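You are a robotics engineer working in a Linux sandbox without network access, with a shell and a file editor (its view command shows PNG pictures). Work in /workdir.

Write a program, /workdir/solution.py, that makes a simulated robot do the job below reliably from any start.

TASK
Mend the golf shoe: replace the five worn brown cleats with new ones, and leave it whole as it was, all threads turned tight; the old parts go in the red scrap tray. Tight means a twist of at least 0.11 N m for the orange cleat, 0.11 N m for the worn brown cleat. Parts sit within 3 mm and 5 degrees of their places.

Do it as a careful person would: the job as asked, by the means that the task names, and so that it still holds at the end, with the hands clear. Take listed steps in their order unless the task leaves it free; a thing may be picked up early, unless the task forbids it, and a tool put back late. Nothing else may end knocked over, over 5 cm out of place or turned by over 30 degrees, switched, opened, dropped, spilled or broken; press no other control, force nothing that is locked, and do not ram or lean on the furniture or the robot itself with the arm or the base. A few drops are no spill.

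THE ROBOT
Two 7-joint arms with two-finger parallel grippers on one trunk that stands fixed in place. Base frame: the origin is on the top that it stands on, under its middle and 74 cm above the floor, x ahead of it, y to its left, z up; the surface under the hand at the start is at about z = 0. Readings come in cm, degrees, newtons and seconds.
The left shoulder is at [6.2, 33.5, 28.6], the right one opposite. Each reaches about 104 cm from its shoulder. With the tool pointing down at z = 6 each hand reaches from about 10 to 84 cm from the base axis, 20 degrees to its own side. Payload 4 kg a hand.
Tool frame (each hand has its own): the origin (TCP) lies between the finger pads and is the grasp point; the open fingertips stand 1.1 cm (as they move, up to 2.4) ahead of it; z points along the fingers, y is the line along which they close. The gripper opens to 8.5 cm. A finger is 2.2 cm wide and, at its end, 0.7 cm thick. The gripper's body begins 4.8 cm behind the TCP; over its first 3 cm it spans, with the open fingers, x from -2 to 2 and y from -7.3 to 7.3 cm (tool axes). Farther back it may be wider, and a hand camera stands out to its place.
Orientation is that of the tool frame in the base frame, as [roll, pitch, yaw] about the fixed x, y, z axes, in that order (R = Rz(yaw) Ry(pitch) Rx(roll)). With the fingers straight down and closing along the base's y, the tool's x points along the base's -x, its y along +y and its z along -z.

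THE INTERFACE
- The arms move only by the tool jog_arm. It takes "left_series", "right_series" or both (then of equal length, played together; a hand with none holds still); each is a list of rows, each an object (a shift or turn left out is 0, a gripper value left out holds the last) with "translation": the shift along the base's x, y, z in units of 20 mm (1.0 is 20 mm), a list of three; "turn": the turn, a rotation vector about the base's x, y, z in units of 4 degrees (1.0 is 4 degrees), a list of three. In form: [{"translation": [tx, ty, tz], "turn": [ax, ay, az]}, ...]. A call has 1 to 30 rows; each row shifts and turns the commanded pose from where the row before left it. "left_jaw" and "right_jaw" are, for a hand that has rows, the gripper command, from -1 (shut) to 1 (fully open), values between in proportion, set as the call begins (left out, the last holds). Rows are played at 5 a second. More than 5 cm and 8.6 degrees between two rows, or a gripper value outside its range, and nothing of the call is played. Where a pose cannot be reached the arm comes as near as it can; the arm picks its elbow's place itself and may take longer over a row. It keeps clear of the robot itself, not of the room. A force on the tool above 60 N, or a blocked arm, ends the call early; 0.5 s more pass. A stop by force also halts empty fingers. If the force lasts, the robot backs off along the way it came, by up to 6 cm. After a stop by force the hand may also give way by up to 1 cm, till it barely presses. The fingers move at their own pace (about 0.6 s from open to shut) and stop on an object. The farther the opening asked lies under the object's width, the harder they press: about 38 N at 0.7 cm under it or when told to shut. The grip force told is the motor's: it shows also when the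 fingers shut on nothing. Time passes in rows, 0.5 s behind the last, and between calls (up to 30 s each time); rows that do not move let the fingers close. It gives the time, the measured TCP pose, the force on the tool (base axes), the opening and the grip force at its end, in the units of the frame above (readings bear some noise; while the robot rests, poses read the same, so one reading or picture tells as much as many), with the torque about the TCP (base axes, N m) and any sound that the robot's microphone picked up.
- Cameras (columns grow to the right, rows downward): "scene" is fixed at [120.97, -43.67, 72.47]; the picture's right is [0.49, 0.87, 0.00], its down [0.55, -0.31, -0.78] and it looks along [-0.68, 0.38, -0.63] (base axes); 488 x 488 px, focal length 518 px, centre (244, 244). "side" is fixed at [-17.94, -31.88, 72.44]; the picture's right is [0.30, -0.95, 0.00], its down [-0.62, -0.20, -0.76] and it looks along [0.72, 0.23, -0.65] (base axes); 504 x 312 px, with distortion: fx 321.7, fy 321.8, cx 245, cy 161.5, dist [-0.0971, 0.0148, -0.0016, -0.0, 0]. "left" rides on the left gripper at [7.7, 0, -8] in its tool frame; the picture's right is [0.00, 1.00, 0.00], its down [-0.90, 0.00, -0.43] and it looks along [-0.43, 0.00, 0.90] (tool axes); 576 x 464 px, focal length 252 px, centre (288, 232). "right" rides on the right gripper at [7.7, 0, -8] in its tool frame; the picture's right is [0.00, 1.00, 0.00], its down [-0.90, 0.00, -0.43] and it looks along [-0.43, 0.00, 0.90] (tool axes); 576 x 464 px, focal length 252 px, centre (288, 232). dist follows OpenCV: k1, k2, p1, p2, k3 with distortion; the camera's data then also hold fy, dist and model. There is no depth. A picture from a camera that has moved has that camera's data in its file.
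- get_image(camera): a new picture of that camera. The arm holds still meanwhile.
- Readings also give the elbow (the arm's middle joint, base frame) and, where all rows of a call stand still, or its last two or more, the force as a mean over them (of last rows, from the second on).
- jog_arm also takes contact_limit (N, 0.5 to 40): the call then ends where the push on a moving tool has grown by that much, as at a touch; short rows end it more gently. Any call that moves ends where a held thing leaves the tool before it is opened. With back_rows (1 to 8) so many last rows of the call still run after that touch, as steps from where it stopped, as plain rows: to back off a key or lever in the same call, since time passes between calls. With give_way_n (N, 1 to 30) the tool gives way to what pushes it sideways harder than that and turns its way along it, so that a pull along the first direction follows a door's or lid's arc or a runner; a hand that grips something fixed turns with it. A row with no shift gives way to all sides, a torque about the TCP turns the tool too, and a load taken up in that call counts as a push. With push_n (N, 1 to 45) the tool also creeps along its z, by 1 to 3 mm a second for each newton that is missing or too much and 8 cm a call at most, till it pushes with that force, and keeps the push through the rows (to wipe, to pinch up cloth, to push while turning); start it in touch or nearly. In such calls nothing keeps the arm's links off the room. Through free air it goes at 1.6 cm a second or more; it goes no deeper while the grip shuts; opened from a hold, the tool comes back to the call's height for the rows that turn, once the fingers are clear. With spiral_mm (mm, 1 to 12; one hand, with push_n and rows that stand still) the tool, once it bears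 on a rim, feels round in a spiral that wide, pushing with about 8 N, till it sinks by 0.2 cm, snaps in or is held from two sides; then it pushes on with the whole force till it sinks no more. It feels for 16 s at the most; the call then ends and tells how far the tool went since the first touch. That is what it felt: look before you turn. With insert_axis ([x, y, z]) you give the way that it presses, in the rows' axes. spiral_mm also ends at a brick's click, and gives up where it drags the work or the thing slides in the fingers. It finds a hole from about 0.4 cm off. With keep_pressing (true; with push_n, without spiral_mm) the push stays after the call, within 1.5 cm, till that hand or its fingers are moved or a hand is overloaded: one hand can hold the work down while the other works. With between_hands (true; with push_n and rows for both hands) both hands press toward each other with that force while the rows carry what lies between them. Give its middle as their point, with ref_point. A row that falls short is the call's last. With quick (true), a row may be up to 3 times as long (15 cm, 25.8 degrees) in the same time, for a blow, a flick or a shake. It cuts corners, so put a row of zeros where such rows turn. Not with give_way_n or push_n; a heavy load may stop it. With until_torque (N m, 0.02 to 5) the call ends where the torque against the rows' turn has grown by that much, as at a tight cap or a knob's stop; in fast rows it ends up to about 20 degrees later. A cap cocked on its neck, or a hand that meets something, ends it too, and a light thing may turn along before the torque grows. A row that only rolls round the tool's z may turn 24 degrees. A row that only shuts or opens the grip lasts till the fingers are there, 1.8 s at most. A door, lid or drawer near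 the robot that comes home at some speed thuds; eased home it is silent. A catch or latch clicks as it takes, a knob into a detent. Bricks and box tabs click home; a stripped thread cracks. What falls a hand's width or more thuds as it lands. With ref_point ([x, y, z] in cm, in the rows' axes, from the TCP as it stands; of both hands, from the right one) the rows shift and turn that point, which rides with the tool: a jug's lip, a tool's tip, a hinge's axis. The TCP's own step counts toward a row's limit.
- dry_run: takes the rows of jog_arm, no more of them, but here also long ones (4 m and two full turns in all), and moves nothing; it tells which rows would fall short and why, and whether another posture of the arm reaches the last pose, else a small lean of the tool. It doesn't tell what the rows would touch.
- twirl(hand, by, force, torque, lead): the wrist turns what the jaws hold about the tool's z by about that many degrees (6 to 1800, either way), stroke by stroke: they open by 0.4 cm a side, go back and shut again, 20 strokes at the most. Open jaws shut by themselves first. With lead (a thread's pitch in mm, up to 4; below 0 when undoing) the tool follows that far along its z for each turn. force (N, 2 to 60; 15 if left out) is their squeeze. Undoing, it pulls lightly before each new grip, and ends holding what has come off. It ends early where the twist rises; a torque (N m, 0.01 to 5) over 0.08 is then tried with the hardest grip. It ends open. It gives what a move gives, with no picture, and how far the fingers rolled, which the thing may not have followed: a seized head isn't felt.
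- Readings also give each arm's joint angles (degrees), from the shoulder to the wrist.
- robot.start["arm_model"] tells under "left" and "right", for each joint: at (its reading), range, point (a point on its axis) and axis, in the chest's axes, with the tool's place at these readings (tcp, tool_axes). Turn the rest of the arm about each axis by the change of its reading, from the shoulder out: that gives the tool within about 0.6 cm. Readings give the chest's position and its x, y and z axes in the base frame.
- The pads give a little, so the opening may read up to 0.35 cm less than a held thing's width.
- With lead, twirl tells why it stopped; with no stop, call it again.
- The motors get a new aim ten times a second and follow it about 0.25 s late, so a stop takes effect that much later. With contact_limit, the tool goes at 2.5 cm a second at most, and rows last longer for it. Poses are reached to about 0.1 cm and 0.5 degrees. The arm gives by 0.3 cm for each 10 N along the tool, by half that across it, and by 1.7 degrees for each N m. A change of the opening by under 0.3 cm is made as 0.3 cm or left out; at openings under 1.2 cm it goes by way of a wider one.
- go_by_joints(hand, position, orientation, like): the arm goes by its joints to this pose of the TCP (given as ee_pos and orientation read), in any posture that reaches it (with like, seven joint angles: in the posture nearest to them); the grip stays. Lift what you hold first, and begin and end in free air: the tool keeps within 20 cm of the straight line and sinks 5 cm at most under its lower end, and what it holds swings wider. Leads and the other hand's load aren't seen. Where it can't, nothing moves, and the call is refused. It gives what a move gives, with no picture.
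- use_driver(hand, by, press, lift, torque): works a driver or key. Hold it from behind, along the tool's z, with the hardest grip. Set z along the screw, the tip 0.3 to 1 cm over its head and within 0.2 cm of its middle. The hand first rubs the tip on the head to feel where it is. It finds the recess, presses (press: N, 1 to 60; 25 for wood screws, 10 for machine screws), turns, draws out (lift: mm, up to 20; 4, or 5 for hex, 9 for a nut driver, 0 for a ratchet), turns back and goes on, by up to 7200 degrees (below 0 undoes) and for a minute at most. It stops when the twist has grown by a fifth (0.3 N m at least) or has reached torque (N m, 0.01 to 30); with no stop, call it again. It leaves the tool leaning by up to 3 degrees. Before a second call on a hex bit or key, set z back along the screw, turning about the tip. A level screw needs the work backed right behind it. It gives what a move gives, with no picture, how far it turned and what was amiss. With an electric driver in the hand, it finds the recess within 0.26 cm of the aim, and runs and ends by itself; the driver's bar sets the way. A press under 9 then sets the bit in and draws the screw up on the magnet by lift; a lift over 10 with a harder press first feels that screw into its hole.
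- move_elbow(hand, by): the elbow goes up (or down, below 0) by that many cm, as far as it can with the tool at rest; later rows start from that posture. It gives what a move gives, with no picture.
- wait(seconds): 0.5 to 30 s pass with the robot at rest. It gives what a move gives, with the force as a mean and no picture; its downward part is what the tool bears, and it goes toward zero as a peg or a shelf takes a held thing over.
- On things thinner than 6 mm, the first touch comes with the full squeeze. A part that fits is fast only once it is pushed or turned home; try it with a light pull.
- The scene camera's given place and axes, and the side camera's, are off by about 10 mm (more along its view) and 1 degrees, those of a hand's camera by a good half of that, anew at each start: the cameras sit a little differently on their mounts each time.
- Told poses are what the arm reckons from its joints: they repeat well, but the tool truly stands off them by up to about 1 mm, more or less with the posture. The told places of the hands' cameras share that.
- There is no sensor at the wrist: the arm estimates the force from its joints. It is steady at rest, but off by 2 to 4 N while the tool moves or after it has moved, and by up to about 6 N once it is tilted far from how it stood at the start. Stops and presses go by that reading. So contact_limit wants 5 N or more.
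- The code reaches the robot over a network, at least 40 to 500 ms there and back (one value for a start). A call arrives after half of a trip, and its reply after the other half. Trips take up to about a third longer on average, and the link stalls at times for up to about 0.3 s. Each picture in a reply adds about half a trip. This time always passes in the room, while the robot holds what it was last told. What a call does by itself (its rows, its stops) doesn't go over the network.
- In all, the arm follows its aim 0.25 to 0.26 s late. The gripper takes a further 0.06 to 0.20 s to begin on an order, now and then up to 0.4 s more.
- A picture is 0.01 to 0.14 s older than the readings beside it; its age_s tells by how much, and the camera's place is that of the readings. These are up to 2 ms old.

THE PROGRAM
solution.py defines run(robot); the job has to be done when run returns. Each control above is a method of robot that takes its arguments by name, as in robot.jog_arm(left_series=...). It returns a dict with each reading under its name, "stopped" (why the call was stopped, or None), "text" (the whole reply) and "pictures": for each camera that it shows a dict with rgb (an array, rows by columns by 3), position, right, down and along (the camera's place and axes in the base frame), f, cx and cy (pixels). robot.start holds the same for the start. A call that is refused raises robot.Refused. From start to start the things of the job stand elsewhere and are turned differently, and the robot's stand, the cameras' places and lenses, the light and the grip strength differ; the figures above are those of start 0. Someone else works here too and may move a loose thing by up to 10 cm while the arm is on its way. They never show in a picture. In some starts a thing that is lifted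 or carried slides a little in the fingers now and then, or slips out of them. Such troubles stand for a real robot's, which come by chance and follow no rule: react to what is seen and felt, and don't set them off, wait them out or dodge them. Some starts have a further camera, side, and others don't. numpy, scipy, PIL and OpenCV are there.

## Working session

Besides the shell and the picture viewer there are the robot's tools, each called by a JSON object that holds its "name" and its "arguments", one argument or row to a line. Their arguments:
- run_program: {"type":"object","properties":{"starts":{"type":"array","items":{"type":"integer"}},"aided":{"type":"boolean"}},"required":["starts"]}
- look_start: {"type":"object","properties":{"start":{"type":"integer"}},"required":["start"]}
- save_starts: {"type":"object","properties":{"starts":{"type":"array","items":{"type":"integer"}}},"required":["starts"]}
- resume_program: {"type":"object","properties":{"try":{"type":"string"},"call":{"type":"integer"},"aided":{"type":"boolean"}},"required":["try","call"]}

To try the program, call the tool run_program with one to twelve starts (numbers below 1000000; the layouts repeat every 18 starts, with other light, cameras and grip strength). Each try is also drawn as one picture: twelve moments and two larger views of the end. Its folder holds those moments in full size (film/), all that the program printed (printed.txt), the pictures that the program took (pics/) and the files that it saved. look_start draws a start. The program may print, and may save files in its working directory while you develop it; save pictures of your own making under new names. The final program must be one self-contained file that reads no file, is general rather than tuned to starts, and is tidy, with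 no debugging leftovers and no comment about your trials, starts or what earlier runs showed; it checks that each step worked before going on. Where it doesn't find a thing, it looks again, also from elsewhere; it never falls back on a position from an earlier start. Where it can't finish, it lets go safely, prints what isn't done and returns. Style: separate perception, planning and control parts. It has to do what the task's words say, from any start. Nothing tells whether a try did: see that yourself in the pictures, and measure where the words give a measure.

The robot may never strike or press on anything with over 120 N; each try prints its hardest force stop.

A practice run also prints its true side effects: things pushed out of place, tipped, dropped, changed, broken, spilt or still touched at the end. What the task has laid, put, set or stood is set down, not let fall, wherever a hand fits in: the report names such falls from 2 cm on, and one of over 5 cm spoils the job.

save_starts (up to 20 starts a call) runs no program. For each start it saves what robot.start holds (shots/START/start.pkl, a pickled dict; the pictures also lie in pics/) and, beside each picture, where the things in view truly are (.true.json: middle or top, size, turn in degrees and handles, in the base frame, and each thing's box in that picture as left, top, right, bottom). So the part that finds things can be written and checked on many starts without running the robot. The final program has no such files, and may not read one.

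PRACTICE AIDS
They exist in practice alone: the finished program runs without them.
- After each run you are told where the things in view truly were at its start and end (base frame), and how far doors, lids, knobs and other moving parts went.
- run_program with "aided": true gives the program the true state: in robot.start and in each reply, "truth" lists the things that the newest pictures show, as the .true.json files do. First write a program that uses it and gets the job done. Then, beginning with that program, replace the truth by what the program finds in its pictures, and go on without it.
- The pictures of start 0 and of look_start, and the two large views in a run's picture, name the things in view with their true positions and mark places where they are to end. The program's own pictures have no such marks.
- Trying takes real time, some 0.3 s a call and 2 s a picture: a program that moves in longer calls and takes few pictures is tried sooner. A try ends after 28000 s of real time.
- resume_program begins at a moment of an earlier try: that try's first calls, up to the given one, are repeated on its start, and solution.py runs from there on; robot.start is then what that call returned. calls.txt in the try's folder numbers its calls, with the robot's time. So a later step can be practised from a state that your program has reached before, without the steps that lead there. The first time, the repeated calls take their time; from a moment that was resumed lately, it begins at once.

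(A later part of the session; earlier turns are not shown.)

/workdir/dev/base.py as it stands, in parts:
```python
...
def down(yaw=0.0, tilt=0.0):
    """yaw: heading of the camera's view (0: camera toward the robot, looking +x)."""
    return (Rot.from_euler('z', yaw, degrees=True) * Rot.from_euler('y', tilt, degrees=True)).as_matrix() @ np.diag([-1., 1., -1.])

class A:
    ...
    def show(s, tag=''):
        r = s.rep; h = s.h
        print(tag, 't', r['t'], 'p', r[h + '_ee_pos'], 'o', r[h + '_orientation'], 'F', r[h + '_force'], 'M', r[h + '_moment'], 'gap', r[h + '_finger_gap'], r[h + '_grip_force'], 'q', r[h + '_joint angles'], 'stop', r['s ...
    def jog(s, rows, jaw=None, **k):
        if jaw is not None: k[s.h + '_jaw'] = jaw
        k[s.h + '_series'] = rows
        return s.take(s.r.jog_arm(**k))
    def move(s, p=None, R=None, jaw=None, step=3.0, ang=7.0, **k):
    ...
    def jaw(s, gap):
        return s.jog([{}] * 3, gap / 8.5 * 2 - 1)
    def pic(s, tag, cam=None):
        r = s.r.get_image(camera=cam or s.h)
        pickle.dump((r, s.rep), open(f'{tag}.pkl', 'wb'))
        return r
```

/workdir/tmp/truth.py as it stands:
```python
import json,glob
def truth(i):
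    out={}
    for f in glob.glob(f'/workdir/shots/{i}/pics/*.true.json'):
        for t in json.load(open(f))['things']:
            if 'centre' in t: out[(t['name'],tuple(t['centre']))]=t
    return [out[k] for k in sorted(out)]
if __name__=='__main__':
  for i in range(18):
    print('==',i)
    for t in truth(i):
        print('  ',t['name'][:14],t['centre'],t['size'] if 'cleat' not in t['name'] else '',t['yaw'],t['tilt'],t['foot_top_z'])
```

```bash
cd /workdir/runs/002_start0; ls . pics film | tr '\n' ' '; grep -E "^(over|near|touch|up|shut|twirl|lift|dict_keys| t )|fingers rolled|strokes|stop|ound" printed.txt | cut -c1-260; grep -E "^\[\{'name': 'worn" printed.txt | cut -c1-150; cat calls.txt | cut -c1-100 | head -20
```

```text
.: calls.txt film film.png lift.pkl lift2.pkl lift2s.pkl near.pkl near2.pkl near3.pkl over.pkl pics printed.txt shut.pkl solution.py tw0.pkl tw1.pkl tw2.pkl tw3.pkl tw4.pkl tw5.pkl tw6.pkl tw7.pkl  film: 00_0s.png 01_6s.png 02_12s.png 03_34s.png 04_56s.png 05_70s.png 06_105s.png 07_127s.png 08_141s.png 09_162s.png 10_168s.png 11_168s.png  pics: 000_left.json 000_left.png 000_right.json 000_right.png 000_scene.json 000_scene.png 000_side.json 000_side.png 002_right.json 002_right.png 004_right.json 004_right.png 006_right.json 006_right.png 010_right.json 010_right.png 015_right.json 015_right.png 018_right.json 018_right.png 021_right.json 021_right.png 024_right.json 024_right.png 027_right.json 027_right.png 030_right.json 030_right.png 033_right.json 033_right.png 036_right.json 036_right.png 039_right.json 039_right.png 042_right.json 042_right.png 044_right.json 044_right.png 045_scene.json 045_scene.png over t 2.3 p [49.93, -3.56, 27.96] o [-179.9, 0.1, 180.0] F [-0.1, 0.7, 0.3] M [-0.24, 0.02, -0.13] gap 8.53 0.0 q [5.4, 44.2, -62.7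, 67.3, 38.4, 88.9, 119.5] stop None
dict_keys(['stopped', 'text', 't', 'left_ee_pos', 'left_orientation', 'left_force', 'left_moment', 'left_finger_gap', 'left_grip_force', 'left_joint angles', 'left_elbow', 'right_ee_pos', 'right_orientation', 'right_force', 'right_moment', 'right_finger_gap', 
dict_keys(['stopped', 'text', 'taken', 'truth', 'pictures'])
near t 3.8 p [57.55, -6.72, 20.01] o [-180.0, -0.2, 179.9] F [-0.8, 0.8, 0.1] M [-0.32, -0.19, 0.09] gap 4.23 0.0 q [2.7, 53.8, -59.6, 64.0, 44.3, 83.9, 126.0] stop None
near2 t 4.9 p [57.46, -6.65, 16.01] o [-179.9, 0.0, 179.9] F [-0.4, 0.8, -0.5] M [-0.22, 0.03, 0.0] gap 4.23 0.0 q [2.3, 55.8, -58.1, 68.2, 45.8, 78.7, 124.1] stop None
 t 6.5 p [57.45, -6.67, 16.01] o [-179.9, 0.0, 179.9] F [-0.2, 0.5, -1.0] M [-0.16, 0.04, 0.0] gap 3.25 0.0 q [2.3, 55.8, -58.1, 68.2, 45.8, 78.7, 124.1] stop None
near3 t 7.9 p [57.51, -6.7, 14.98] o [-179.9, 0.0, 179.9] F [-0.3, 0.3, 0.3] M [-0.24, -0.06, -0.01] gap 3.25 0.1 q [2.2, 56.4, -57.7, 68.9, 46.2, 77.6, 123.8] stop None
touch t 10.1 p [57.53, -6.69, 14.8] o [-179.9, 0.0, 179.9] F [-0.8, -0.1, 0.9] M [-0.27, -0.18, -0.01] gap 3.25 0.0 q [2.3, 56.5, -57.5, 69.0, 46.2, 77.3, 123.8] stop stopped in row 8 (right hand): the force on the tool changed by as much as was asked; the com
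stopped in row 8 (right hand): the force on the tool changed by as much as was asked; the commanded pose now lies on the row's line, as far along as the tool got
up t 10.8 p [57.52, -6.67, 14.98] o [179.6, 0.2, -179.5] F [-0.9, 0.1, -0.5] M [-0.25, -0.14, 0.02] gap 3.25 0.0 q [1.8, 56.3, -57.9, 69.5, 46.2, 76.9, 124.2] stop None
shut t 12.4 p [57.52, -6.66, 14.99] o [179.6, 0.2, 179.9] F [-1.2, 0.1, -0.1] M [-0.24, -0.17, 0.02] gap 2.44 37.8 q [1.9, 56.2, -57.8, 69.5, 46.1, 76.8, 123.7] stop None
twirl t 34.1 p [57.5, -6.68, 15.08] o [179.5, 0.2, -151.2] F [-0.1, 0.9, -0.6] M [-0.32, -0.1, -0.12] gap 3.6 0.0 q [1.9, 56.0, -57.4, 69.3, 45.4, 76.8, 153.1] stop None
fingers rolled: -90.0
strokes: 3
twirl t 55.6 p [57.51, -6.69, 15.16] o [179.3, -0.5, 178.6] F [-0.4, 0.7, -0.1] M [-0.25, -0.1, -0.11] gap 3.6 0.0 q [4.9, 52.5, -47.6, 69.0, 36.8, 73.5, 128.0] stop None
fingers rolled: -90.0
strokes: 2
twirl t 69.9 p [57.52, -6.67, 15.29] o [179.5, -0.2, -151.5] F [0.1, -0.9, -0.3] M [0.01, -0.07, -0.13] gap 3.6 0.0 q [4.2, 53.6, -50.6, 68.5, 39.5, 75.0, 156.4] stop None
fingers rolled: -90.0
strokes: 2
twirl t 91.4 p [57.52, -6.64, 15.31] o [179.8, -0.3, 178.7] F [0.1, -0.8, -0.8] M [-0.12, -0.02, -0.09] gap 3.6 0.1 q [7.0, 51.0, -42.9, 68.8, 33.3, 72.4, 130.0] stop None
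fingers rolled: -90.0
strokes: 2
twirl t 105.3 p [57.46, -6.67, 15.34] o [179.9, -0.3, -151.5] F [-1.5, -1.3, -1.5] M [-0.05, -0.06, -0.12] gap 3.6 0.1 q [5.1, 52.8, -48.5, 68.5, 38.1, 74.6, 157.1] stop None
fingers rolled: -90.0
strokes: 2
twirl t 126.7 p [57.45, -6.67, 15.39] o [179.7, -0.4, 178.7] F [-0.3, -0.2, -0.8] M [-0.04, 0.1, -0.09] gap 3.6 0.0 q [7.6, 50.4, -41.4, 68.8, 31.9, 72.1, 130.9] stop None
fingers rolled: -90.0
strokes: 2
twirl t 140.9 p [57.4, -6.71, 15.43] o [179.9, -0.3, -151.7] F [-0.8, -1.1, -1.0] M [0.09, -0.05, 0.04] gap 3.6 0.1 q [5.6, 52.2, -47.2, 68.6, 36.9, 74.2, 157.5] stop None
fingers rolled: -90.0
strokes: 2
twirl t 162.4 p [57.52, -6.66, 15.48] o [-179.8, -0.3, 178.6] F [-0.8, -0.2, -0.1] M [-0.31, -0.15, -0.03] gap 3.68 0.1 q [8.4, 50.1, -39.9, 68.4, 31.2, 72.2, 131.2] stop None
fingers rolled: -90.0
strokes: 2
shut t 163.9 p [57.52, -6.66, 15.48] o [-179.8, -0.2, 178.6] F [-1.0, -0.1, -0.1] M [-0.32, -0.18, -0.03] gap 2.44 37.7 q [8.4, 50.1, -39.9, 68.4, 31.2, 72.2, 131.2] stop None
lift t 167.2 p [57.52, -6.64, 19.51] o [-179.8, -0.3, 178.6] F [-0.9, 0.2, -1.5] M [-0.32, -0.26, -0.12] gap 2.44 37.6 q [8.7, 47.9, -40.8, 64.6, 29.8, 77.6, 132.7] stop None
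[{'name': 'worn brown cleat', 'centre': [57.5, -6.7, 12.8], 'size': [2.5, 2.5, 1.3], 'yaw': 90.0, 'tilt': 0, 'foot_top_z': [12.2, 13.5]}, {'name': 'wo
[{'name': 'worn brown cleat', 'centre': [57.5, -6.7, 12.9], 'size': [2.5, 2.5, 1.3], 'yaw': -179.0, 'tilt': 0, 'foot_top_z': [12.3, 13.6]}, {'name': '
[{'name': 'worn brown cleat', 'centre': [57.5, -6.7, 13.0], 'size': [2.5, 2.5, 1.3], 'yaw': -89.0, 'tilt': 0, 'foot_top_z': [12.4, 13.7]}, {'name': 'w
[{'name': 'worn brown cleat', 'centre': [57.5, -6.7, 13.0], 'size': [2.5, 2.5, 1.3], 'yaw': 1.0, 'tilt': 0, 'foot_top_z': [12.4, 13.7]}, {'name': 'wor
[{'name': 'worn brown cleat', 'centre': [57.5, -6.7, 13.0], 'size': [2.5, 2.5, 1.3], 'yaw': 91.0, 'tilt': 0, 'foot_top_z': [12.4, 13.7]}, {'name': 'wo
[{'name': 'worn brown cleat', 'centre': [57.5, -6.7, 13.0], 'size': [2.5, 2.5, 1.3], 'yaw': -179.0, 'tilt': 0, 'foot_top_z': [12.4, 13.7]}, {'name': '
[{'name': 'worn brown cleat', 'centre': [57.5, -6.7, 13.0], 'size': [2.5, 2.5, 1.3], 'yaw': -92.0, 'tilt': 0, 'foot_top_z': [12.4, 13.7]}, {'name': 'w
[{'name': 'worn brown cleat', 'centre': [57.5, -6.7, 13.0], 'size': [2.5, 2.5, 1.3], 'yaw': 1.0, 'tilt': 0, 'foot_top_z': [12.4, 13.7]}, {'name': 'wor
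1 2.3 s jog_arm
2 2.4 s get_image
3 3.8 s jog_arm
4 3.9 s get_image
5 4.9 s jog_arm
6 4.9 s get_image
7 6.5 s jog_arm
8 7.9 s jog_arm
9 7.9 s get_image
10 10.1 s jog_arm
11 10.8 s jog_arm
12 12.4 s jog_arm
13 12.5 s get_image
14 34.1 s twirl
15 34.2 s get_image
16 55.6 s twirl
17 55.7 s get_image
18 69.9 s twirl
19 70.0 s get_image
20 91.4 s twirl
```

View /workdir/runs/002_start0/film.png

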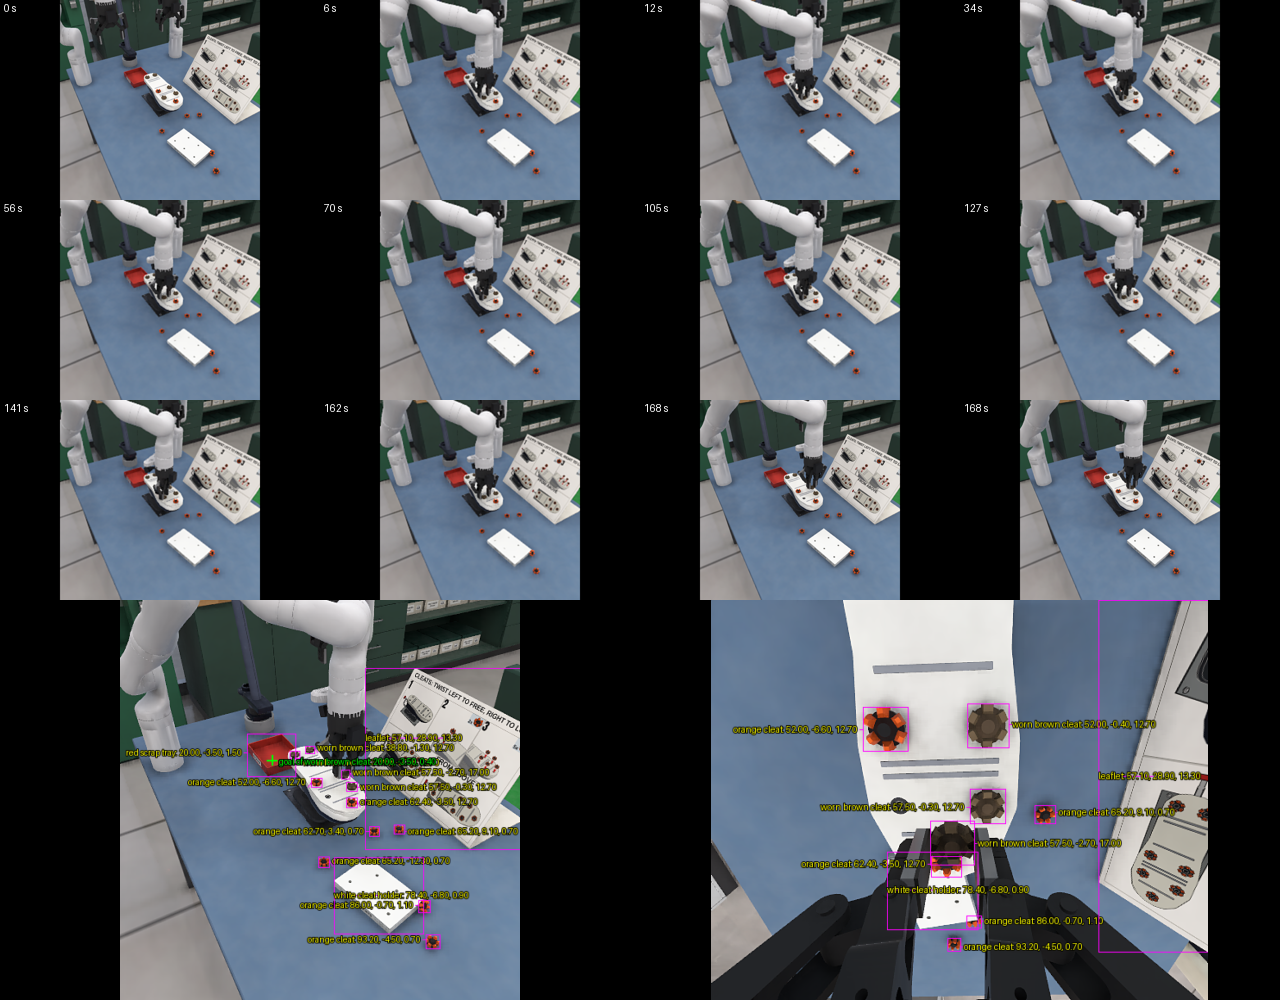

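```bash
cd /workdir/runs/002_start0; python3 -c "
import cv2,numpy as np
ims=[cv2.imread(f'pics/{n}_right.png') for n in ['002','004','010','015','042','044']]
cv2.imwrite('/workdir/tmp/a.png',np.vstack([np.hstack(ims[:3]),np.hstack(ims[3:])]))
a=cv2.resize(ims[5][90:370,140:420],None,fx=3,fy=3,interpolation=cv2.INTER_CUBIC)
b=cv2.resize(ims[2][150:430,150:430],None,fx=3,fy=3,interpolation=cv2.INTER_CUBIC)
cv2.imwrite('/workdir/tmp/b.png',np.hstack([a,b]))
"
```

```text
(no output)
```

View /workdir/tmp/a.png

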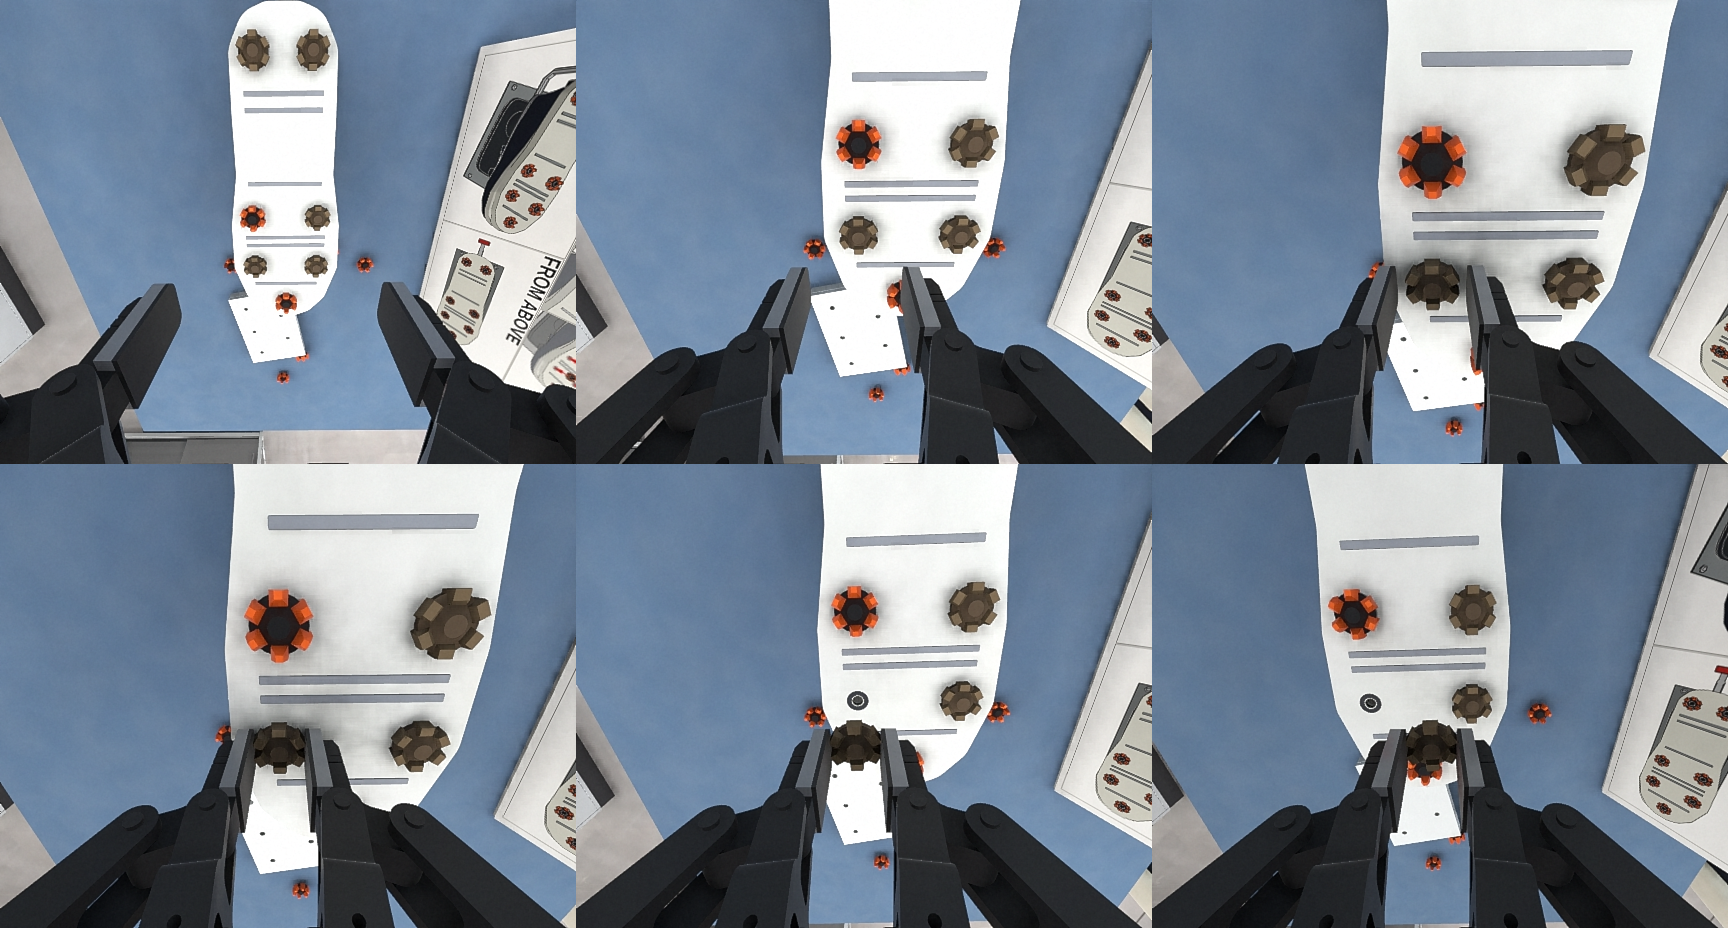

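View /workdir/tmp/b.png

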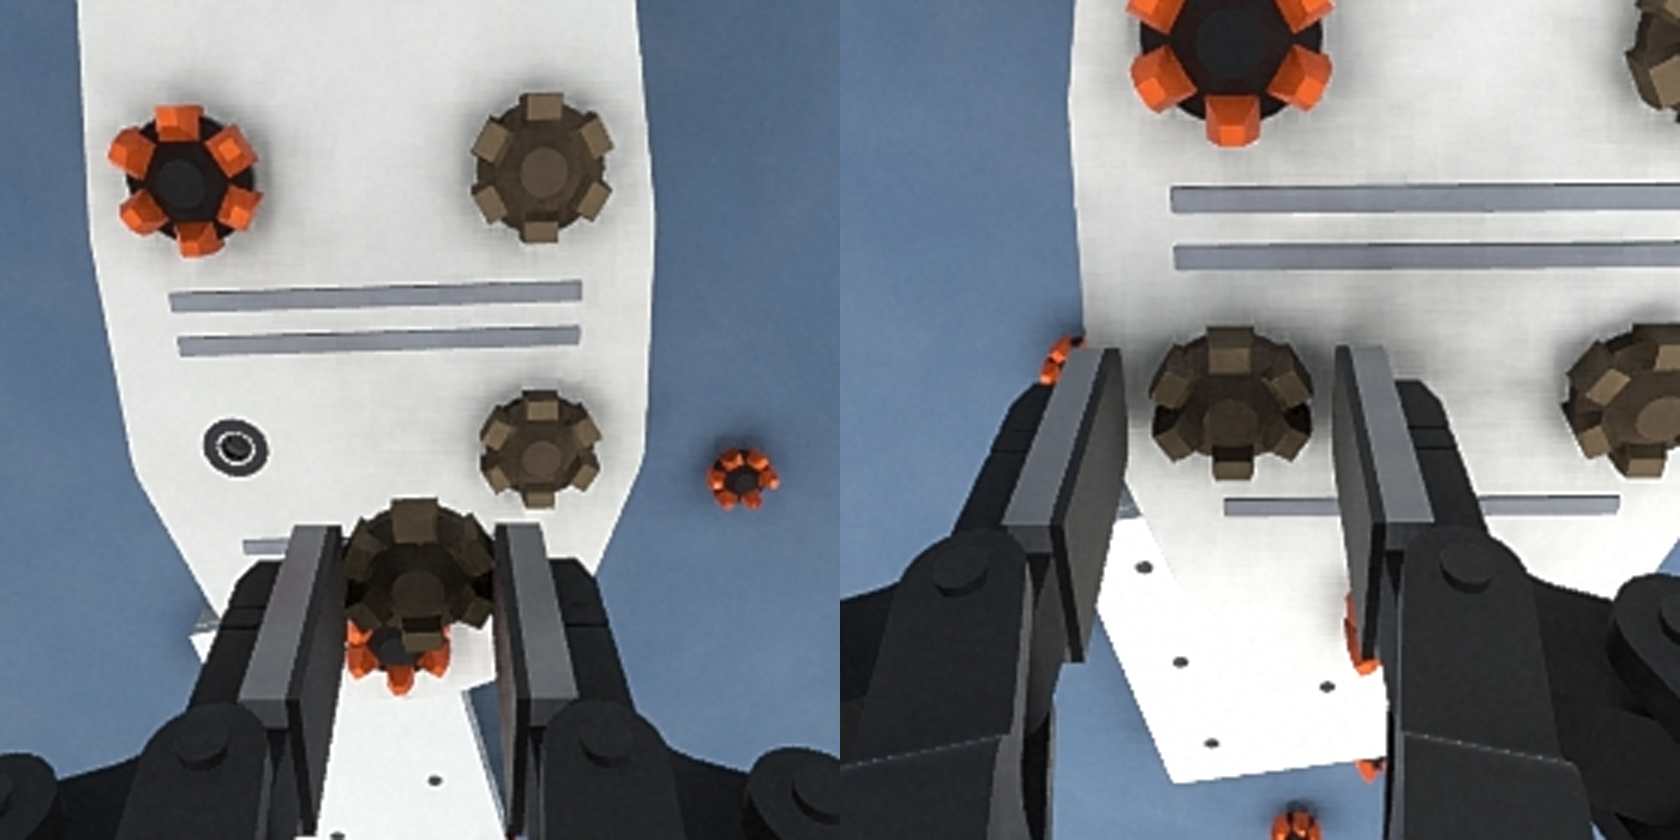

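```bash
cd /workdir; cat > dev/e2.py <<'E'
def near(rep, p, r=1.5):
    return [(t['name'][:4], t['centre'], t['yaw'], t['tilt']) for t in rep.get('truth', []) if 'centre' in t and np.linalg.norm(np.array(t['centre'][:2]) - p[:2]) < r]
def roll(a, deg, dz=0.0, per=20, **k):
    n = int(np.ceil(abs(deg) / per))
    return a.jog([{'translation': [0, 0, dz / n / 2], 'turn': [0, 0, deg / n / 4]}] * n, **k)
def run(robot):
    a = A(robot, 'right')
    S = np.array([57.5, -6.7, 0])
    a.move([57.5, -6.7, 20], down(0), jaw=-0.2)
    roll(a, -270); a.show('wound')
    a.move(S + [0, 0, 14.98], down(-270), step=1); a.show('down')
    a.jaw(0); a.show('shut')
    for i in range(10):
        roll(a, 30, 0.033, per=10); a.show('undo'); print(near(a.pic('x'), S))
    a.move(a.p + [0, 0, 4], step=0.3, contact_limit=8); a.show('lift')
    a.move([57.5, -6.7, 20], down(0))
    a.move([22, -3.5, 20], down(0)); a.show('over tray')
    a.move([22, -3.5, 5], down(0)); a.pic('tray')
    a.move([22, -3.5, 2], down(0), step=0.2, contact_limit=5); a.show('tray touch')
    a.jaw(3.5); a.pic('tray2')
    a.move([22, -3.5, 20], down(0)); print(near(a.pic('tray3'), a.p))
    a.move([65.2, -14.3, 20], down(0))
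    a.move([65.2, -14.3, 20], down(30))
    roll(a, -300); a.show()
    a.move([65.2, -12.3, 20], down(-270)); a.pic('c0')
    a.move([65.2, -12.3, 8], down(-270), contact_limit=8); a.show(); a.pic('c1')
    a.move([65.2, -12.3, 2.7], down(-270), step=0.5, contact_limit=8); a.show(); a.pic('c2')
    a.jaw(0); a.show('grip'); a.pic('c3')
    a.move([65.2, -12.3, 20], down(-270)); a.pic('c4')
    roll(a, 300); a.show()
    a.move(S + [0, 0, 18], down(30)); a.show(); print(near(a.pic('c5'), S))
    a.move(S + [0, 0, 16], down(30)); a.show(); print(near(a.pic('c6'), S))
    a.move(S + [0, 0, 14.5], down(30), step=0.05, contact_limit=5); a.show('ins'); print(near(a.pic('c7'), S))
    for i in range(12):
        roll(a, -25, -0.028, per=5, until_torque=0.2); a.show('do'); print(near(a.pic('x'), S))
        if a.rep['stopped']: break
    print(a.rep['text'])
E
cat dev/base.py dev/e2.py > solution.py
```

```text
(no output)
```

{"name": "run_program", "arguments": {
  "starts": [0],
  "aided": true
}}

```text
start 0: the program ran to its end; ended at 91 s after 70 calls; force stops 0; side effects: none; picture: runs/003_start0/film.png
truly, at the start (base frame, cm): orange cleat middle [86.0, -0.7, 1.1], turned 110.0 degrees; orange cleat middle [65.2, 9.1, 0.7], turned 150.0 degrees; orange cleat middle [52.0, -6.6, 12.7], turned 0.0 degrees; orange cleat middle [93.2, -4.5, 0.7], turned -134.0 degrees; orange cleat middle [65.2, -12.3, 0.7], turned 153.0 degrees; orange cleat middle [62.7, 3.4, 0.7], turned 147.0 degrees; orange cleat middle [62.4, -3.5, 12.7], turned 0.0 degrees; worn brown cleat middle [38.8, -5.7, 12.7], turned 0.0 degrees; worn brown cleat middle [38.8, -1.3, 12.7], turned 0.0 degrees; worn brown cleat middle [52.0, -0.4, 12.7], turned 0.0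 degrees; worn brown cleat middle [57.5, -6.7, 12.7], turned 0.0 degrees; worn brown cleat middle [57.5, -0.3, 12.7], turned 0.0 degrees; red scrap tray top [20.0, -3.5, 0.4], turned 0.0 degrees; leaflet middle [57.1, 28.9, 13.3], turned 1.0 degrees; red scrap tray middle [20.0, -3.5, 1.5], turned 0.0 degrees
truly, at the end (base frame, cm): orange cleat middle [86.0, -0.7, 1.1], turned 110.0 degrees; orange cleat middle [65.2, 9.1, 0.7], turned 150.0 degrees; orange cleat middle [52.0, -6.6, 12.7], turned 0.0 degrees; orange cleat middle [93.2, -4.5, 0.7], turned -134.0 degrees; orange cleat middle [66.1, -6.5, 0.7], turned 153.0 degrees; orange cleat middle [62.7, 3.4, 0.7], turned 147.0 degrees; orange cleat middle [62.4, -3.5, 12.7], turned 0.0 degrees; worn brown cleat middle [38.8, -5.7, 12.7], turned 0.0 degrees; worn brown cleat middle [38.8, -1.3, 12.7], turned 0.0 degrees; worn brown cleat middle [52.0, -0.4, 12.7], turned 0.0 degrees; worn brown cleat middle [22.2, -3.6, 1.1], turned -90.0 degrees; worn brown cleat middle [57.5, -0.3, 12.7], turned 0.0 degrees; red scrap tray top [20.0, -3.5, 0.4], turned 0.0 degrees; white cleat holder middle [78.4, -6.8, 0.9], turned 12.0 degrees; leaflet middle [57.1, 28.9, 13.3], turned 1.0 degrees; red scrap tray middle [20.0, -3.5, 1.5], turned 0.0 degrees
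, 87.4, 146.2] stop stopped in row 29 (right hand): the force on the tool changed by as much as was asked; the commanded pose now lies on the row's line, as far along as the tool got
[]
do t 78.2 p [57.57, -6.79, 14.86] o [-179.9, 0.3, -175.1] F [-1.5, -1.0, 2.6] M [-0.13, -0.01, 0.0] gap 0.0 29.6 q [-1.0, 62.9, -71.9, 69.3, 58.5, 84.4, 122.6] stop None
[]
do t 79.9 p [57.57, -6.81, 14.86] o [179.9, 0.1, 159.8] F [-0.5, -1.3, 2.7] M [-0.21, 0.16, 0.05] gap 0.0 29.2 q [-0.5, 61.2, -68.4, 69.2, 55.3, 82.4, 99.1] stop None
[]
do t 81.5 p [57.52, -6.6, 14.85] o [-179.8, -0.1, 135.2] F [-1.5, -1.5, 4.2] M [-0.12, -0.03, -0.05] gap 0.0 28.6 q [0.7, 59.6, -64.5, 68.6, 51.9, 80.9, 76.1] stop None
[]
do t 83.4 p [57.64, -6.64, 14.84] o [179.9, 0.2, 110.0] F [1.9, -1.9, 3.0] M [0.09, -0.07, -0.05] gap 0.0 29.3 q [1.7, 57.6, -60.0, 68.8, 48.5, 78.6, 52.7] stop None
[]
do t 85.2 p [57.37, -6.63, 14.87] o [180.0, 0.1, 84.9] F [-4.8, -1.4, 6.1] M [-0.14, -0.05, -0.07] gap 0.0 30.1 q [3.2, 55.2, -54.5, 69.3, 43.6, 76.0, 30.0] stop None
[]
do t 86.8 p [57.51, -6.64, 14.86] o [180.0, 0.0, 60.1] F [-1.0, -0.2, 4.2] M [-0.2, 0.06, -0.22] gap 0.0 29.7 q [4.7, 53.5, -49.8, 69.2, 39.7, 74.2, 7.6] stop None
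[]
do t 89.3 p [57.63, -6.68, 14.86] o [-179.9, -0.2, 34.7] F [-1.0, -1.3, 6.2] M [-0.09, -0.11, -0.1] gap 0.0 29.1 q [6.1, 51.9, -45.1, 69.3, 35.7, 72.3, -15.4] stop None
[]
do t 90.8 p [57.64, -6.77, 14.88] o [-180.0, -0.1, 23.8] F [-1.0, -0.4, 0.5] M [-0.05, -0.05, 0.0] gap 0.0 29.3 q [7.2, 50.9, -42.1, 69.4, 33.3, 71.4, -24.8] stop stopped in row 4 (right hand): the torque grew by the amount asked; the commanded pose is now the measured one
[]
t: 90.8
left_ee_pos: [36.57, 8.88, 35.38]
left_orientation: [180.0, 0.0, -179.9]
left_force: [-0.2, 0.2, -0.1]
left_moment: [-0.02, -0.03, 0.02]
left_finger_gap: 8.53
left_grip_force: 0.0
left_joint angles: [24.2, 11.5, -17.5, 85.5, 3.5, 83.5, 138.2]
left_elbow: [13.7, 30.2, 69.92]
right_ee_pos: [57.64, -6.77, 14.88]
right_orientation: [-180.0, -0.1, 23.8]
right_force: [-1.0, -0.4, 0.5]
right_moment: [-0.05, -0.05, 0.0]
right_finger_gap: 0.0
right_grip_force: 29.3
right_joint angles: [7.2, 50.9, -42.1, 69.4, 33.3, 71.4, -24.8]
right_elbow: [38.19, -29.59, 55.5]
right joints allow a turn about the tool's z of: [200.0, -220.0]
chest position: [0.01, 0.01, 28.56]
chest axes: [[1.0, 0.0, 0.0], [0.0, 1.0, 0.0], [0.0, 0.0, 1.0]]
stopped in row 4 (right hand): the torque grew by the amount asked; the commanded pose is now the measured one
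```

{"name": "save_starts", "arguments": {
  "starts": [18,19,20,21,22,23,24,25,26,27,28,29,30,31,32,33,34,35]
}}

```text
shots/18: start.pkl, pics/000_scene.true.json, pics/000_right.true.json, pics/000_left.true.json, pics/000_side.true.json
shots/19: start.pkl, pics/000_scene.true.json, pics/000_right.true.json, pics/000_left.true.json, pics/000_side.true.json
shots/20: start.pkl, pics/000_scene.true.json, pics/000_right.true.json, pics/000_left.true.json, pics/000_side.true.json
shots/21: start.pkl, pics/000_scene.true.json, pics/000_right.true.json, pics/000_left.true.json, pics/000_side.true.json
shots/22: start.pkl, pics/000_scene.true.json, pics/000_right.true.json, pics/000_left.true.json, pics/000_side.true.json
shots/23: start.pkl, pics/000_scene.true.json, pics/000_right.true.json, pics/000_left.true.json, pics/000_side.true.json
shots/24: start.pkl, pics/000_scene.true.json, pics/000_right.true.json, pics/000_left.true.json, pics/000_side.true.json
shots/25: start.pkl, pics/000_scene.true.json, pics/000_right.true.json, pics/000_left.true.json, pics/000_side.true.json
shots/26: start.pkl, pics/000_scene.true.json, pics/000_right.true.json, pics/000_left.true.json, pics/000_side.true.json
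shots/27: start.pkl, pics/000_scene.true.json, pics/000_right.true.json, pics/000_left.true.json, pics/000_side.true.json
shots/28: start.pkl, pics/000_scene.true.json, pics/000_right.true.json, pics/000_left.true.json, pics/000_side.true.json
shots/29: start.pkl, pics/000_scene.true.json, pics/000_right.true.json, pics/000_left.true.json, pics/000_side.true.json
shots/30: start.pkl, pics/000_scene.true.json, pics/000_right.true.json, pics/000_left.true.json, pics/000_side.true.json
shots/31: start.pkl, pics/000_scene.true.json, pics/000_right.true.json, pics/000_left.true.json, pics/000_side.true.json
shots/32: start.pkl, pics/000_scene.true.json, pics/000_right.true.json, pics/000_left.true.json, pics/000_side.true.json
shots/33: start.pkl, pics/000_scene.true.json, pics/000_right.true.json, pics/000_left.true.json, pics/000_side.true.json
shots/34: start.pkl, pics/000_scene.true.json, pics/000_right.true.json, pics/000_left.true.json, pics/000_side.true.json
shots/35: start.pkl, pics/000_scene.true.json, pics/000_right.true.json, pics/000_left.true.json, pics/000_side.true.json
```

```bash
cd /workdir; cat runs/*/printed.txt | tail -n 90 | cut -c1-250 | grep -vE "^(left|chest|right)_?"; cd tmp; python3 - <<'E'
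from truth import truth
import pickle
for i in range(18):
    a={(t['name'],tuple(t['centre'])) for t in truth(i)}; b={(t['name'],tuple(t['centre'])) for t in truth(i+18)}
    s=pickle.load(open(f'/workdir/shots/{i+18}/start.pkl','rb'))
    print(i,a-b,b-a,list(s['pictures']),s['left_ee_pos'])
E
```

```text
fingers rolled: -90.0
strokes: 2
[{'name': 'worn brown cleat', 'centre': [57.5, -6.7, 13.0], 'size': [2.5, 2.5, 1.3], 'yaw': 1.0, 'tilt': 0, 'foot_top_z': [12.4, 13.7]}, {'name': 'worn brown cleat', 'centre': [57.5, -0.3, 12.7], 'size': [2.5, 2.5, 1.3], 'yaw': 0.0, 'tilt': 0, 'foot_
shut t 163.9 p [57.52, -6.66, 15.48] o [-179.8, -0.2, 178.6] F [-1.0, -0.1, -0.1] M [-0.32, -0.18, -0.03] gap 2.44 37.7 q [8.4, 50.1, -39.9, 68.4, 31.2, 72.2, 131.2] stop None
lift t 167.2 p [57.52, -6.64, 19.51] o [-179.8, -0.3, 178.6] F [-0.9, 0.2, -1.5] M [-0.32, -0.26, -0.12] gap 2.44 37.6 q [8.7, 47.9, -40.8, 64.6, 29.8, 77.6, 132.7] stop None
wound t 7.2 p [57.44, -6.67, 19.93] o [-179.7, 0.1, -90.2] F [-0.6, 0.0, -0.6] M [-0.29, -0.11, 0.04] gap 3.36 0.1 q [55.7, 53.4, 67.6, 67.9, -48.1, 86.4, -86.9] stop None
down t 8.7 p [57.54, -6.78, 15.01] o [179.7, 0.0, -89.9] F [-0.7, 0.3, 1.0] M [-0.32, -0.19, -0.07] gap 3.36 0.1 q [55.4, 56.3, 64.9, 71.6, -49.7, 81.1, -84.8] stop None
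shut t 10.3 p [57.53, -6.78, 15.01] o [179.7, 0.0, -89.9] F [-0.6, 0.3, 1.1] M [-0.32, -0.16, -0.08] gap 2.44 37.8 q [55.4, 56.3, 64.9, 71.6, -49.7, 81.1, -84.8] stop None
undo t 11.6 p [57.59, -6.75, 15.04] o [179.8, -0.1, -60.0] F [0.8, 0.6, 0.7] M [0.0, -0.07, 0.03] gap 2.44 37.5 q [53.9, 54.3, 59.9, 71.3, -45.6, 78.7, -57.3] stop None
[('worn', [57.5, -6.7, 12.8], 30.0, 0)]
undo t 12.8 p [57.63, -6.73, 15.07] o [-180.0, -0.3, -30.0] F [3.3, 1.6, -0.5] M [-0.33, -0.16, -0.05] gap 2.44 37.7 q [52.4, 52.0, 54.4, 71.7, -41.2, 75.7, -29.7] stop None
[('worn', [57.5, -6.7, 12.8], 60.0, 0)]
undo t 14.1 p [57.63, -6.65, 15.1] o [179.9, -0.3, 0.0] F [2.2, 3.2, -0.7] M [-0.15, -0.17, 0.01] gap 2.44 37.7 q [50.1, 50.1, 48.4, 71.4, -36.5, 73.5, -2.6] stop None
[('worn', [57.5, -6.7, 12.8], 90.0, 0)]
undo t 15.3 p [57.62, -6.61, 15.14] o [179.8, -0.5, 29.9] F [3.7, 1.9, -0.9] M [-0.27, -0.06, -0.13] gap 2.44 37.6 q [47.0, 47.8, 40.6, 71.6, -30.6, 70.7, 23.6] stop None
[('worn', [57.5, -6.7, 12.9], 120.0, 0)]
undo t 16.6 p [57.58, -6.56, 15.17] o [179.7, -0.2, 60.3] F [1.0, 4.1, -0.3] M [-0.1, -0.22, -0.12] gap 2.44 37.7 q [44.0, 46.4, 33.8, 71.4, -25.5, 69.2, 50.6] stop None
[('worn', [57.5, -6.7, 12.9], 150.0, 0)]
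undo t 17.9 p [57.52, -6.55, 15.19] o [179.5, -0.4, 90.1] F [2.3, 3.7, -0.3] M [-0.13, 0.23, -0.07] gap 2.44 37.7 q [40.7, 45.0, 27.0, 71.7, -20.5, 67.4, 77.2] stop None
[('worn', [57.5, -6.7, 12.9], -180.0, 0)]
undo t 19.2 p [57.47, -6.56, 15.22] o [179.6, -0.2, 120.1] F [0.0, 2.0, -0.5] M [0.0, -0.11, 0.04] gap 2.44 37.6 q [36.4, 44.1, 18.5, 71.2, -14.2, 66.6, 102.9] stop None
[('worn', [57.5, -6.7, 13.0], -150.0, 0)]
undo t 20.5 p [57.43, -6.6, 15.26] o [179.6, -0.3, 150.5] F [-2.3, 2.1, -0.4] M [-0.16, -0.02, -0.17] gap 2.44 37.6 q [32.8, 43.7, 11.7, 70.9, -9.3, 66.2, 129.9] stop None
[('worn', [57.5, -6.7, 13.0], -120.0, 0)]
undo t 21.8 p [57.42, -6.67, 15.3] o [179.5, -0.4, 180.0] F [-3.5, 1.5, 0.1] M [-0.06, 0.14, -0.22] gap 2.44 37.4 q [29.1, 43.7, 4.8, 70.3, -4.3, 66.3, 156.1] stop None
[('worn', [57.5, -6.7, 13.0], -90.0, 0)]
undo t 23.3 p [57.47, -6.77, 15.31] o [179.5, -0.3, -150.0] F [-3.1, 1.0, -1.2] M [-0.05, 0.03, -0.09] gap 2.44 37.4 q [18.8, 45.1, -15.7, 69.4, 11.5, 67.3, 175.5] stop None
[('worn', [57.5, -6.7, 13.0], -60.0, 0)]
lift t 26.7 p [57.53, -6.78, 19.36] o [179.6, -0.1, -149.9] F [-1.2, -0.2, -1.0] M [-0.2, -0.11, -0.12] gap 2.44 38.6 q [15.0, 44.1, -24.4, 65.5, 17.1, 73.8, 172.2] stop None
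over tray t 31.3 p [21.92, -3.47, 19.9] o [-179.9, -0.3, 180.0] F [0.1, -0.4, -0.2] M [-0.11, 0.01, -0.03] gap 2.44 38.0 q [38.5, 13.8, -27.4, 114.5, 7.6, 53.6, 110.3] stop None
tray touch t 35.6 p [22.01, -3.52, 3.32] o [-179.8, 0.1, -180.0] F [0.1, -0.6, -0.5] M [0.08, 0.07, 0.0] gap 2.44 37.4 q [50.9, 34.2, -14.2, 126.7, 22.5, 21.6, 96.2] stop stopped in row 11 (right hand): the force on the tool changed by as much as was
[('worn', [22.2, -3.6, 1.1], -90.0, 0)]
 t 50.0 p [65.27, -14.26, 20.05] o [-179.9, -0.1, -90.3] F [-0.8, -0.1, -1.0] M [-0.29, -0.1, -0.06] gap 3.51 0.0 q [37.3, 54.1, 53.7, 54.2, -40.7, 87.3, -86.8] stop None
 t 56.2 p [65.21, -12.29, 7.97] o [179.6, 0.2, -90.0] F [-0.9, -0.1, 0.0] M [-0.41, -0.2, -0.06] gap 3.51 0.0 q [39.2, 61.8, 50.1, 61.9, -44.9, 74.3, -84.4] stop None
 t 59.1 p [65.19, -12.27, 2.71] o [-179.9, -0.1, -90.0] F [-0.5, 0.1, 1.8] M [-0.36, -0.13, -0.05] gap 3.51 0.1 q [39.3, 65.4, 48.0, 64.5, -46.6, 68.2, -83.1] stop None
grip t 60.8 p [65.2, -12.29, 2.71] o [-179.9, -0.1, -90.0] F [-0.7, -0.1, 1.7] M [-0.31, -0.15, -0.07] gap 0.0 29.4 q [39.3, 65.4, 48.0, 64.5, -46.6, 68.2, -83.1] stop None
 t 67.8 p [65.21, -12.32, 20.02] o [179.9, 0.3, -149.8] F [-1.1, 0.3, 0.2] M [-0.26, -0.21, -0.05] gap 0.0 29.4 q [-1.9, 65.3, -77.3, 49.7, 63.2, 96.5, 163.6] stop None
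 t 69.1 p [57.43, -6.65, 17.96] o [-179.6, 0.0, -150.0] F [-0.1, -1.4, -0.8] M [0.05, -0.17, 0.01] gap 0.0 29.3 q [-0.8, 63.3, -77.9, 66.3, 61.2, 90.8, 147.2] stop None
[]
 t 70.1 p [57.5, -6.71, 16.03] o [179.8, -0.3, -150.0] F [-0.7, -0.3, 0.4] M [-0.1, -0.17, -0.01] gap 0.0 28.7 q [-1.3, 64.7, -77.2, 67.6, 61.5, 88.9, 147.0] stop None
[]
ins t 76.5 p [57.52, -6.71, 14.85] o [-179.8, 0.0, -150.0] F [-1.0, 0.1, 0.9] M [-0.06, -0.32, 0.04] gap 0.0 29.0 q [-1.4, 65.2, -76.4, 68.9, 62.3, 87.4, 146.2] stop stopped in row 29 (right hand): the force on the tool changed by as much as was aske
[]
do t 78.2 p [57.57, -6.79, 14.86] o [-179.9, 0.3, -175.1] F [-1.5, -1.0, 2.6] M [-0.13, -0.01, 0.0] gap 0.0 29.6 q [-1.0, 62.9, -71.9, 69.3, 58.5, 84.4, 122.6] stop None
[]
do t 79.9 p [57.57, -6.81, 14.86] o [179.9, 0.1, 159.8] F [-0.5, -1.3, 2.7] M [-0.21, 0.16, 0.05] gap 0.0 29.2 q [-0.5, 61.2, -68.4, 69.2, 55.3, 82.4, 99.1] stop None
[]
do t 81.5 p [57.52, -6.6, 14.85] o [-179.8, -0.1, 135.2] F [-1.5, -1.5, 4.2] M [-0.12, -0.03, -0.05] gap 0.0 28.6 q [0.7, 59.6, -64.5, 68.6, 51.9, 80.9, 76.1] stop None
[]
do t 83.4 p [57.64, -6.64, 14.84] o [179.9, 0.2, 110.0] F [1.9, -1.9, 3.0] M [0.09, -0.07, -0.05] gap 0.0 29.3 q [1.7, 57.6, -60.0, 68.8, 48.5, 78.6, 52.7] stop None
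[]
do t 85.2 p [57.37, -6.63, 14.87] o [180.0, 0.1, 84.9] F [-4.8, -1.4, 6.1] M [-0.14, -0.05, -0.07] gap 0.0 30.1 q [3.2, 55.2, -54.5, 69.3, 43.6, 76.0, 30.0] stop None
[]
do t 86.8 p [57.51, -6.64, 14.86] o [180.0, 0.0, 60.1] F [-1.0, -0.2, 4.2] M [-0.2, 0.06, -0.22] gap 0.0 29.7 q [4.7, 53.5, -49.8, 69.2, 39.7, 74.2, 7.6] stop None
[]
do t 89.3 p [57.63, -6.68, 14.86] o [-179.9, -0.2, 34.7] F [-1.0, -1.3, 6.2] M [-0.09, -0.11, -0.1] gap 0.0 29.1 q [6.1, 51.9, -45.1, 69.3, 35.7, 72.3, -15.4] stop None
[]
do t 90.8 p [57.64, -6.77, 14.88] o [-180.0, -0.1, 23.8] F [-1.0, -0.4, 0.5] M [-0.05, -0.05, 0.0] gap 0.0 29.3 q [7.2, 50.9, -42.1, 69.4, 33.3, 71.4, -24.8] stop stopped in row 4 (right hand): the torque grew by the amount asked; the commanded pose 
[]
t: 90.8
stopped in row 4 (right hand): the torque grew by the amount asked; the commanded pose is now the measured one
0 set() set() ['scene', 'right', 'left', 'side'] [43.05, 16.02, 35.67]
1 set() set() ['scene', 'right', 'left', 'side'] [40.56, 21.65, 34.74]
2 set() set() ['scene', 'right', 'left', 'side'] [42.54, 17.5, 32.21]
3 set() set() ['scene', 'right', 'left', 'side'] [35.41, 12.75, 40.77]
4 set() set() ['scene', 'right', 'left', 'side'] [44.13, 12.79, 34.34]
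5 set() {('red scrap tray', (20.0, -3.5, 1.5))} ['scene', 'right', 'left', 'side'] [44.8, 10.23, 32.46]
6 set() set() ['scene', 'right', 'left', 'side'] [36.62, 8.62, 35.2]
7 set() set() ['scene', 'right', 'left', 'side'] [35.96, 11.16, 41.35]
8 set() set() ['scene', 'right', 'left', 'side'] [43.04, 16.14, 31.62]
9 {('red scrap tray', (20.0, -3.5, 1.5))} set() ['scene', 'right', 'left', 'side'] [43.65, 14.37, 34.58]
10 set() set() ['scene', 'right', 'left', 'side'] [45.7, -5.13, 40.58]
11 set() set() ['scene', 'right', 'left', 'side'] [36.22, 10.07, 37.84]
12 set() set() ['scene', 'right', 'left', 'side'] [35.93, 11.15, 36.61]
13 set() set() ['scene', 'right', 'left', 'side'] [36.26, 9.98, 40.74]
14 set() set() ['scene', 'right', 'left', 'side'] [34.77, 14.38, 40.58]
15 set() set() ['scene', 'right', 'left', 'side'] [36.58, 8.91, 41.25]
16 set() set() ['scene', 'right', 'left', 'side'] [35.41, 12.77, 37.21]
17 set() set() ['scene', 'right', 'left', 'side'] [33.52, 17.08, 40.05]
```

```bash
cd /workdir/runs/003_start0; grep -n get_image calls.txt | tr '\n' ';' | cut -c1-900; echo; python3 - <<'E'
import pickle,cv2,numpy as np
ims=[]
for n in ['tray','tray2','tray3','c0','c1','c2']:
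    r,_=pickle.load(open(n+'.pkl','rb'))
    print(n,[(t['centre']) for t in r['truth'] if 'orange' in t['name']], r['taken'])
    ims.append(r['pictures']['right']['rgb'][:,:,::-1])
cv2.imwrite('/workdir/tmp/a.png',cv2.resize(np.vstack([np.hstack(ims[:3]),np.hstack(ims[3:])]),None,fx=.8,fy=.8,interpolation=cv2.INTER_AREA))
E
sed -n 25,45p calls.txt
```

```text
6:6 11.6 s get_image;8:8 12.9 s get_image;10:10 14.2 s get_image;12:12 15.4 s get_image;14:14 16.7 s get_image;16:16 18.0 s get_image;18:18 19.2 s get_image;20:20 20.6 s get_image;22:22 21.9 s get_image;24:24 23.3 s get_image;29:29 32.9 s get_image;32:32 37.4 s get_image;34:34 39.3 s get_image;39:39 50.8 s get_image;41:41 56.3 s get_image;43:43 59.2 s get_image;45:45 60.8 s get_image;47:47 62.6 s get_image;50:50 69.2 s get_image;52:52 70.2 s get_image;54:54 76.6 s get_image;56:56 78.2 s get_image;58:58 80.0 s get_image;60:60 81.6 s get_image;62:62 83.5 s get_image;64:64 85.2 s get_image;66:66 86.9 s get_image;68:68 89.4 s get_image;70:70 90.9 s get_image;

tray [[86.0, -0.7, 1.1], [65.2, 9.1, 0.7], [52.0, -6.6, 12.7], [93.2, -4.5, 0.7], [65.2, -12.3, 0.7], [62.7, 3.4, 0.7], [62.4, -3.5, 12.7]] 
tray2 [[86.0, -0.7, 1.1], [65.2, 9.1, 0.7], [52.0, -6.6, 12.7], [93.2, -4.5, 0.7], [65.2, -12.3, 0.7], [62.7, 3.4, 0.7], [62.4, -3.5, 12.7]] 
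tray3 [[86.0, -0.7, 1.1], [65.2, 9.1, 0.7], [52.0, -6.6, 12.7], [93.2, -4.5, 0.7], [65.2, -12.3, 0.7], [62.7, 3.4, 0.7], [62.4, -3.5, 12.7]] 
c0 [[86.0, -0.7, 1.1], [65.2, 9.1, 0.7], [52.0, -6.6, 12.7], [93.2, -4.5, 0.7], [65.2, -12.3, 0.7], [62.7, 3.4, 0.7], [62.4, -3.5, 12.7]] 
c1 [[86.0, -0.7, 1.1], [65.2, 9.1, 0.7], [52.0, -6.6, 12.7], [93.2, -4.5, 0.7], [65.2, -12.3, 0.7], [62.7, 3.4, 0.7], [62.4, -3.5, 12.7]] 
c2 [[86.0, -0.7, 1.1], [65.2, 9.1, 0.7], [52.0, -6.6, 12.7], [93.2, -4.5, 0.7], [66.1, -6.5, 0.7], [62.7, 3.4, 0.7], [62.4, -3.5, 12.7]] 
25 26.7 s jog_arm
26 28.3 s jog_arm
27 31.3 s jog_arm
28 32.8 s jog_arm
29 32.9 s get_image
30 35.6 s jog_arm
31 37.4 s jog_arm
32 37.4 s get_image
33 39.2 s jog_arm
34 39.3 s get_image
35 43.0 s jog_arm
36 44.7 s jog_arm
37 50.0 s jog_arm
38 50.8 s jog_arm
39 50.8 s get_image
40 56.2 s jog_arm
41 56.3 s get_image
42 59.1 s jog_arm
43 59.2 s get_image
44 60.8 s jog_arm
45 60.8 s get_image
```

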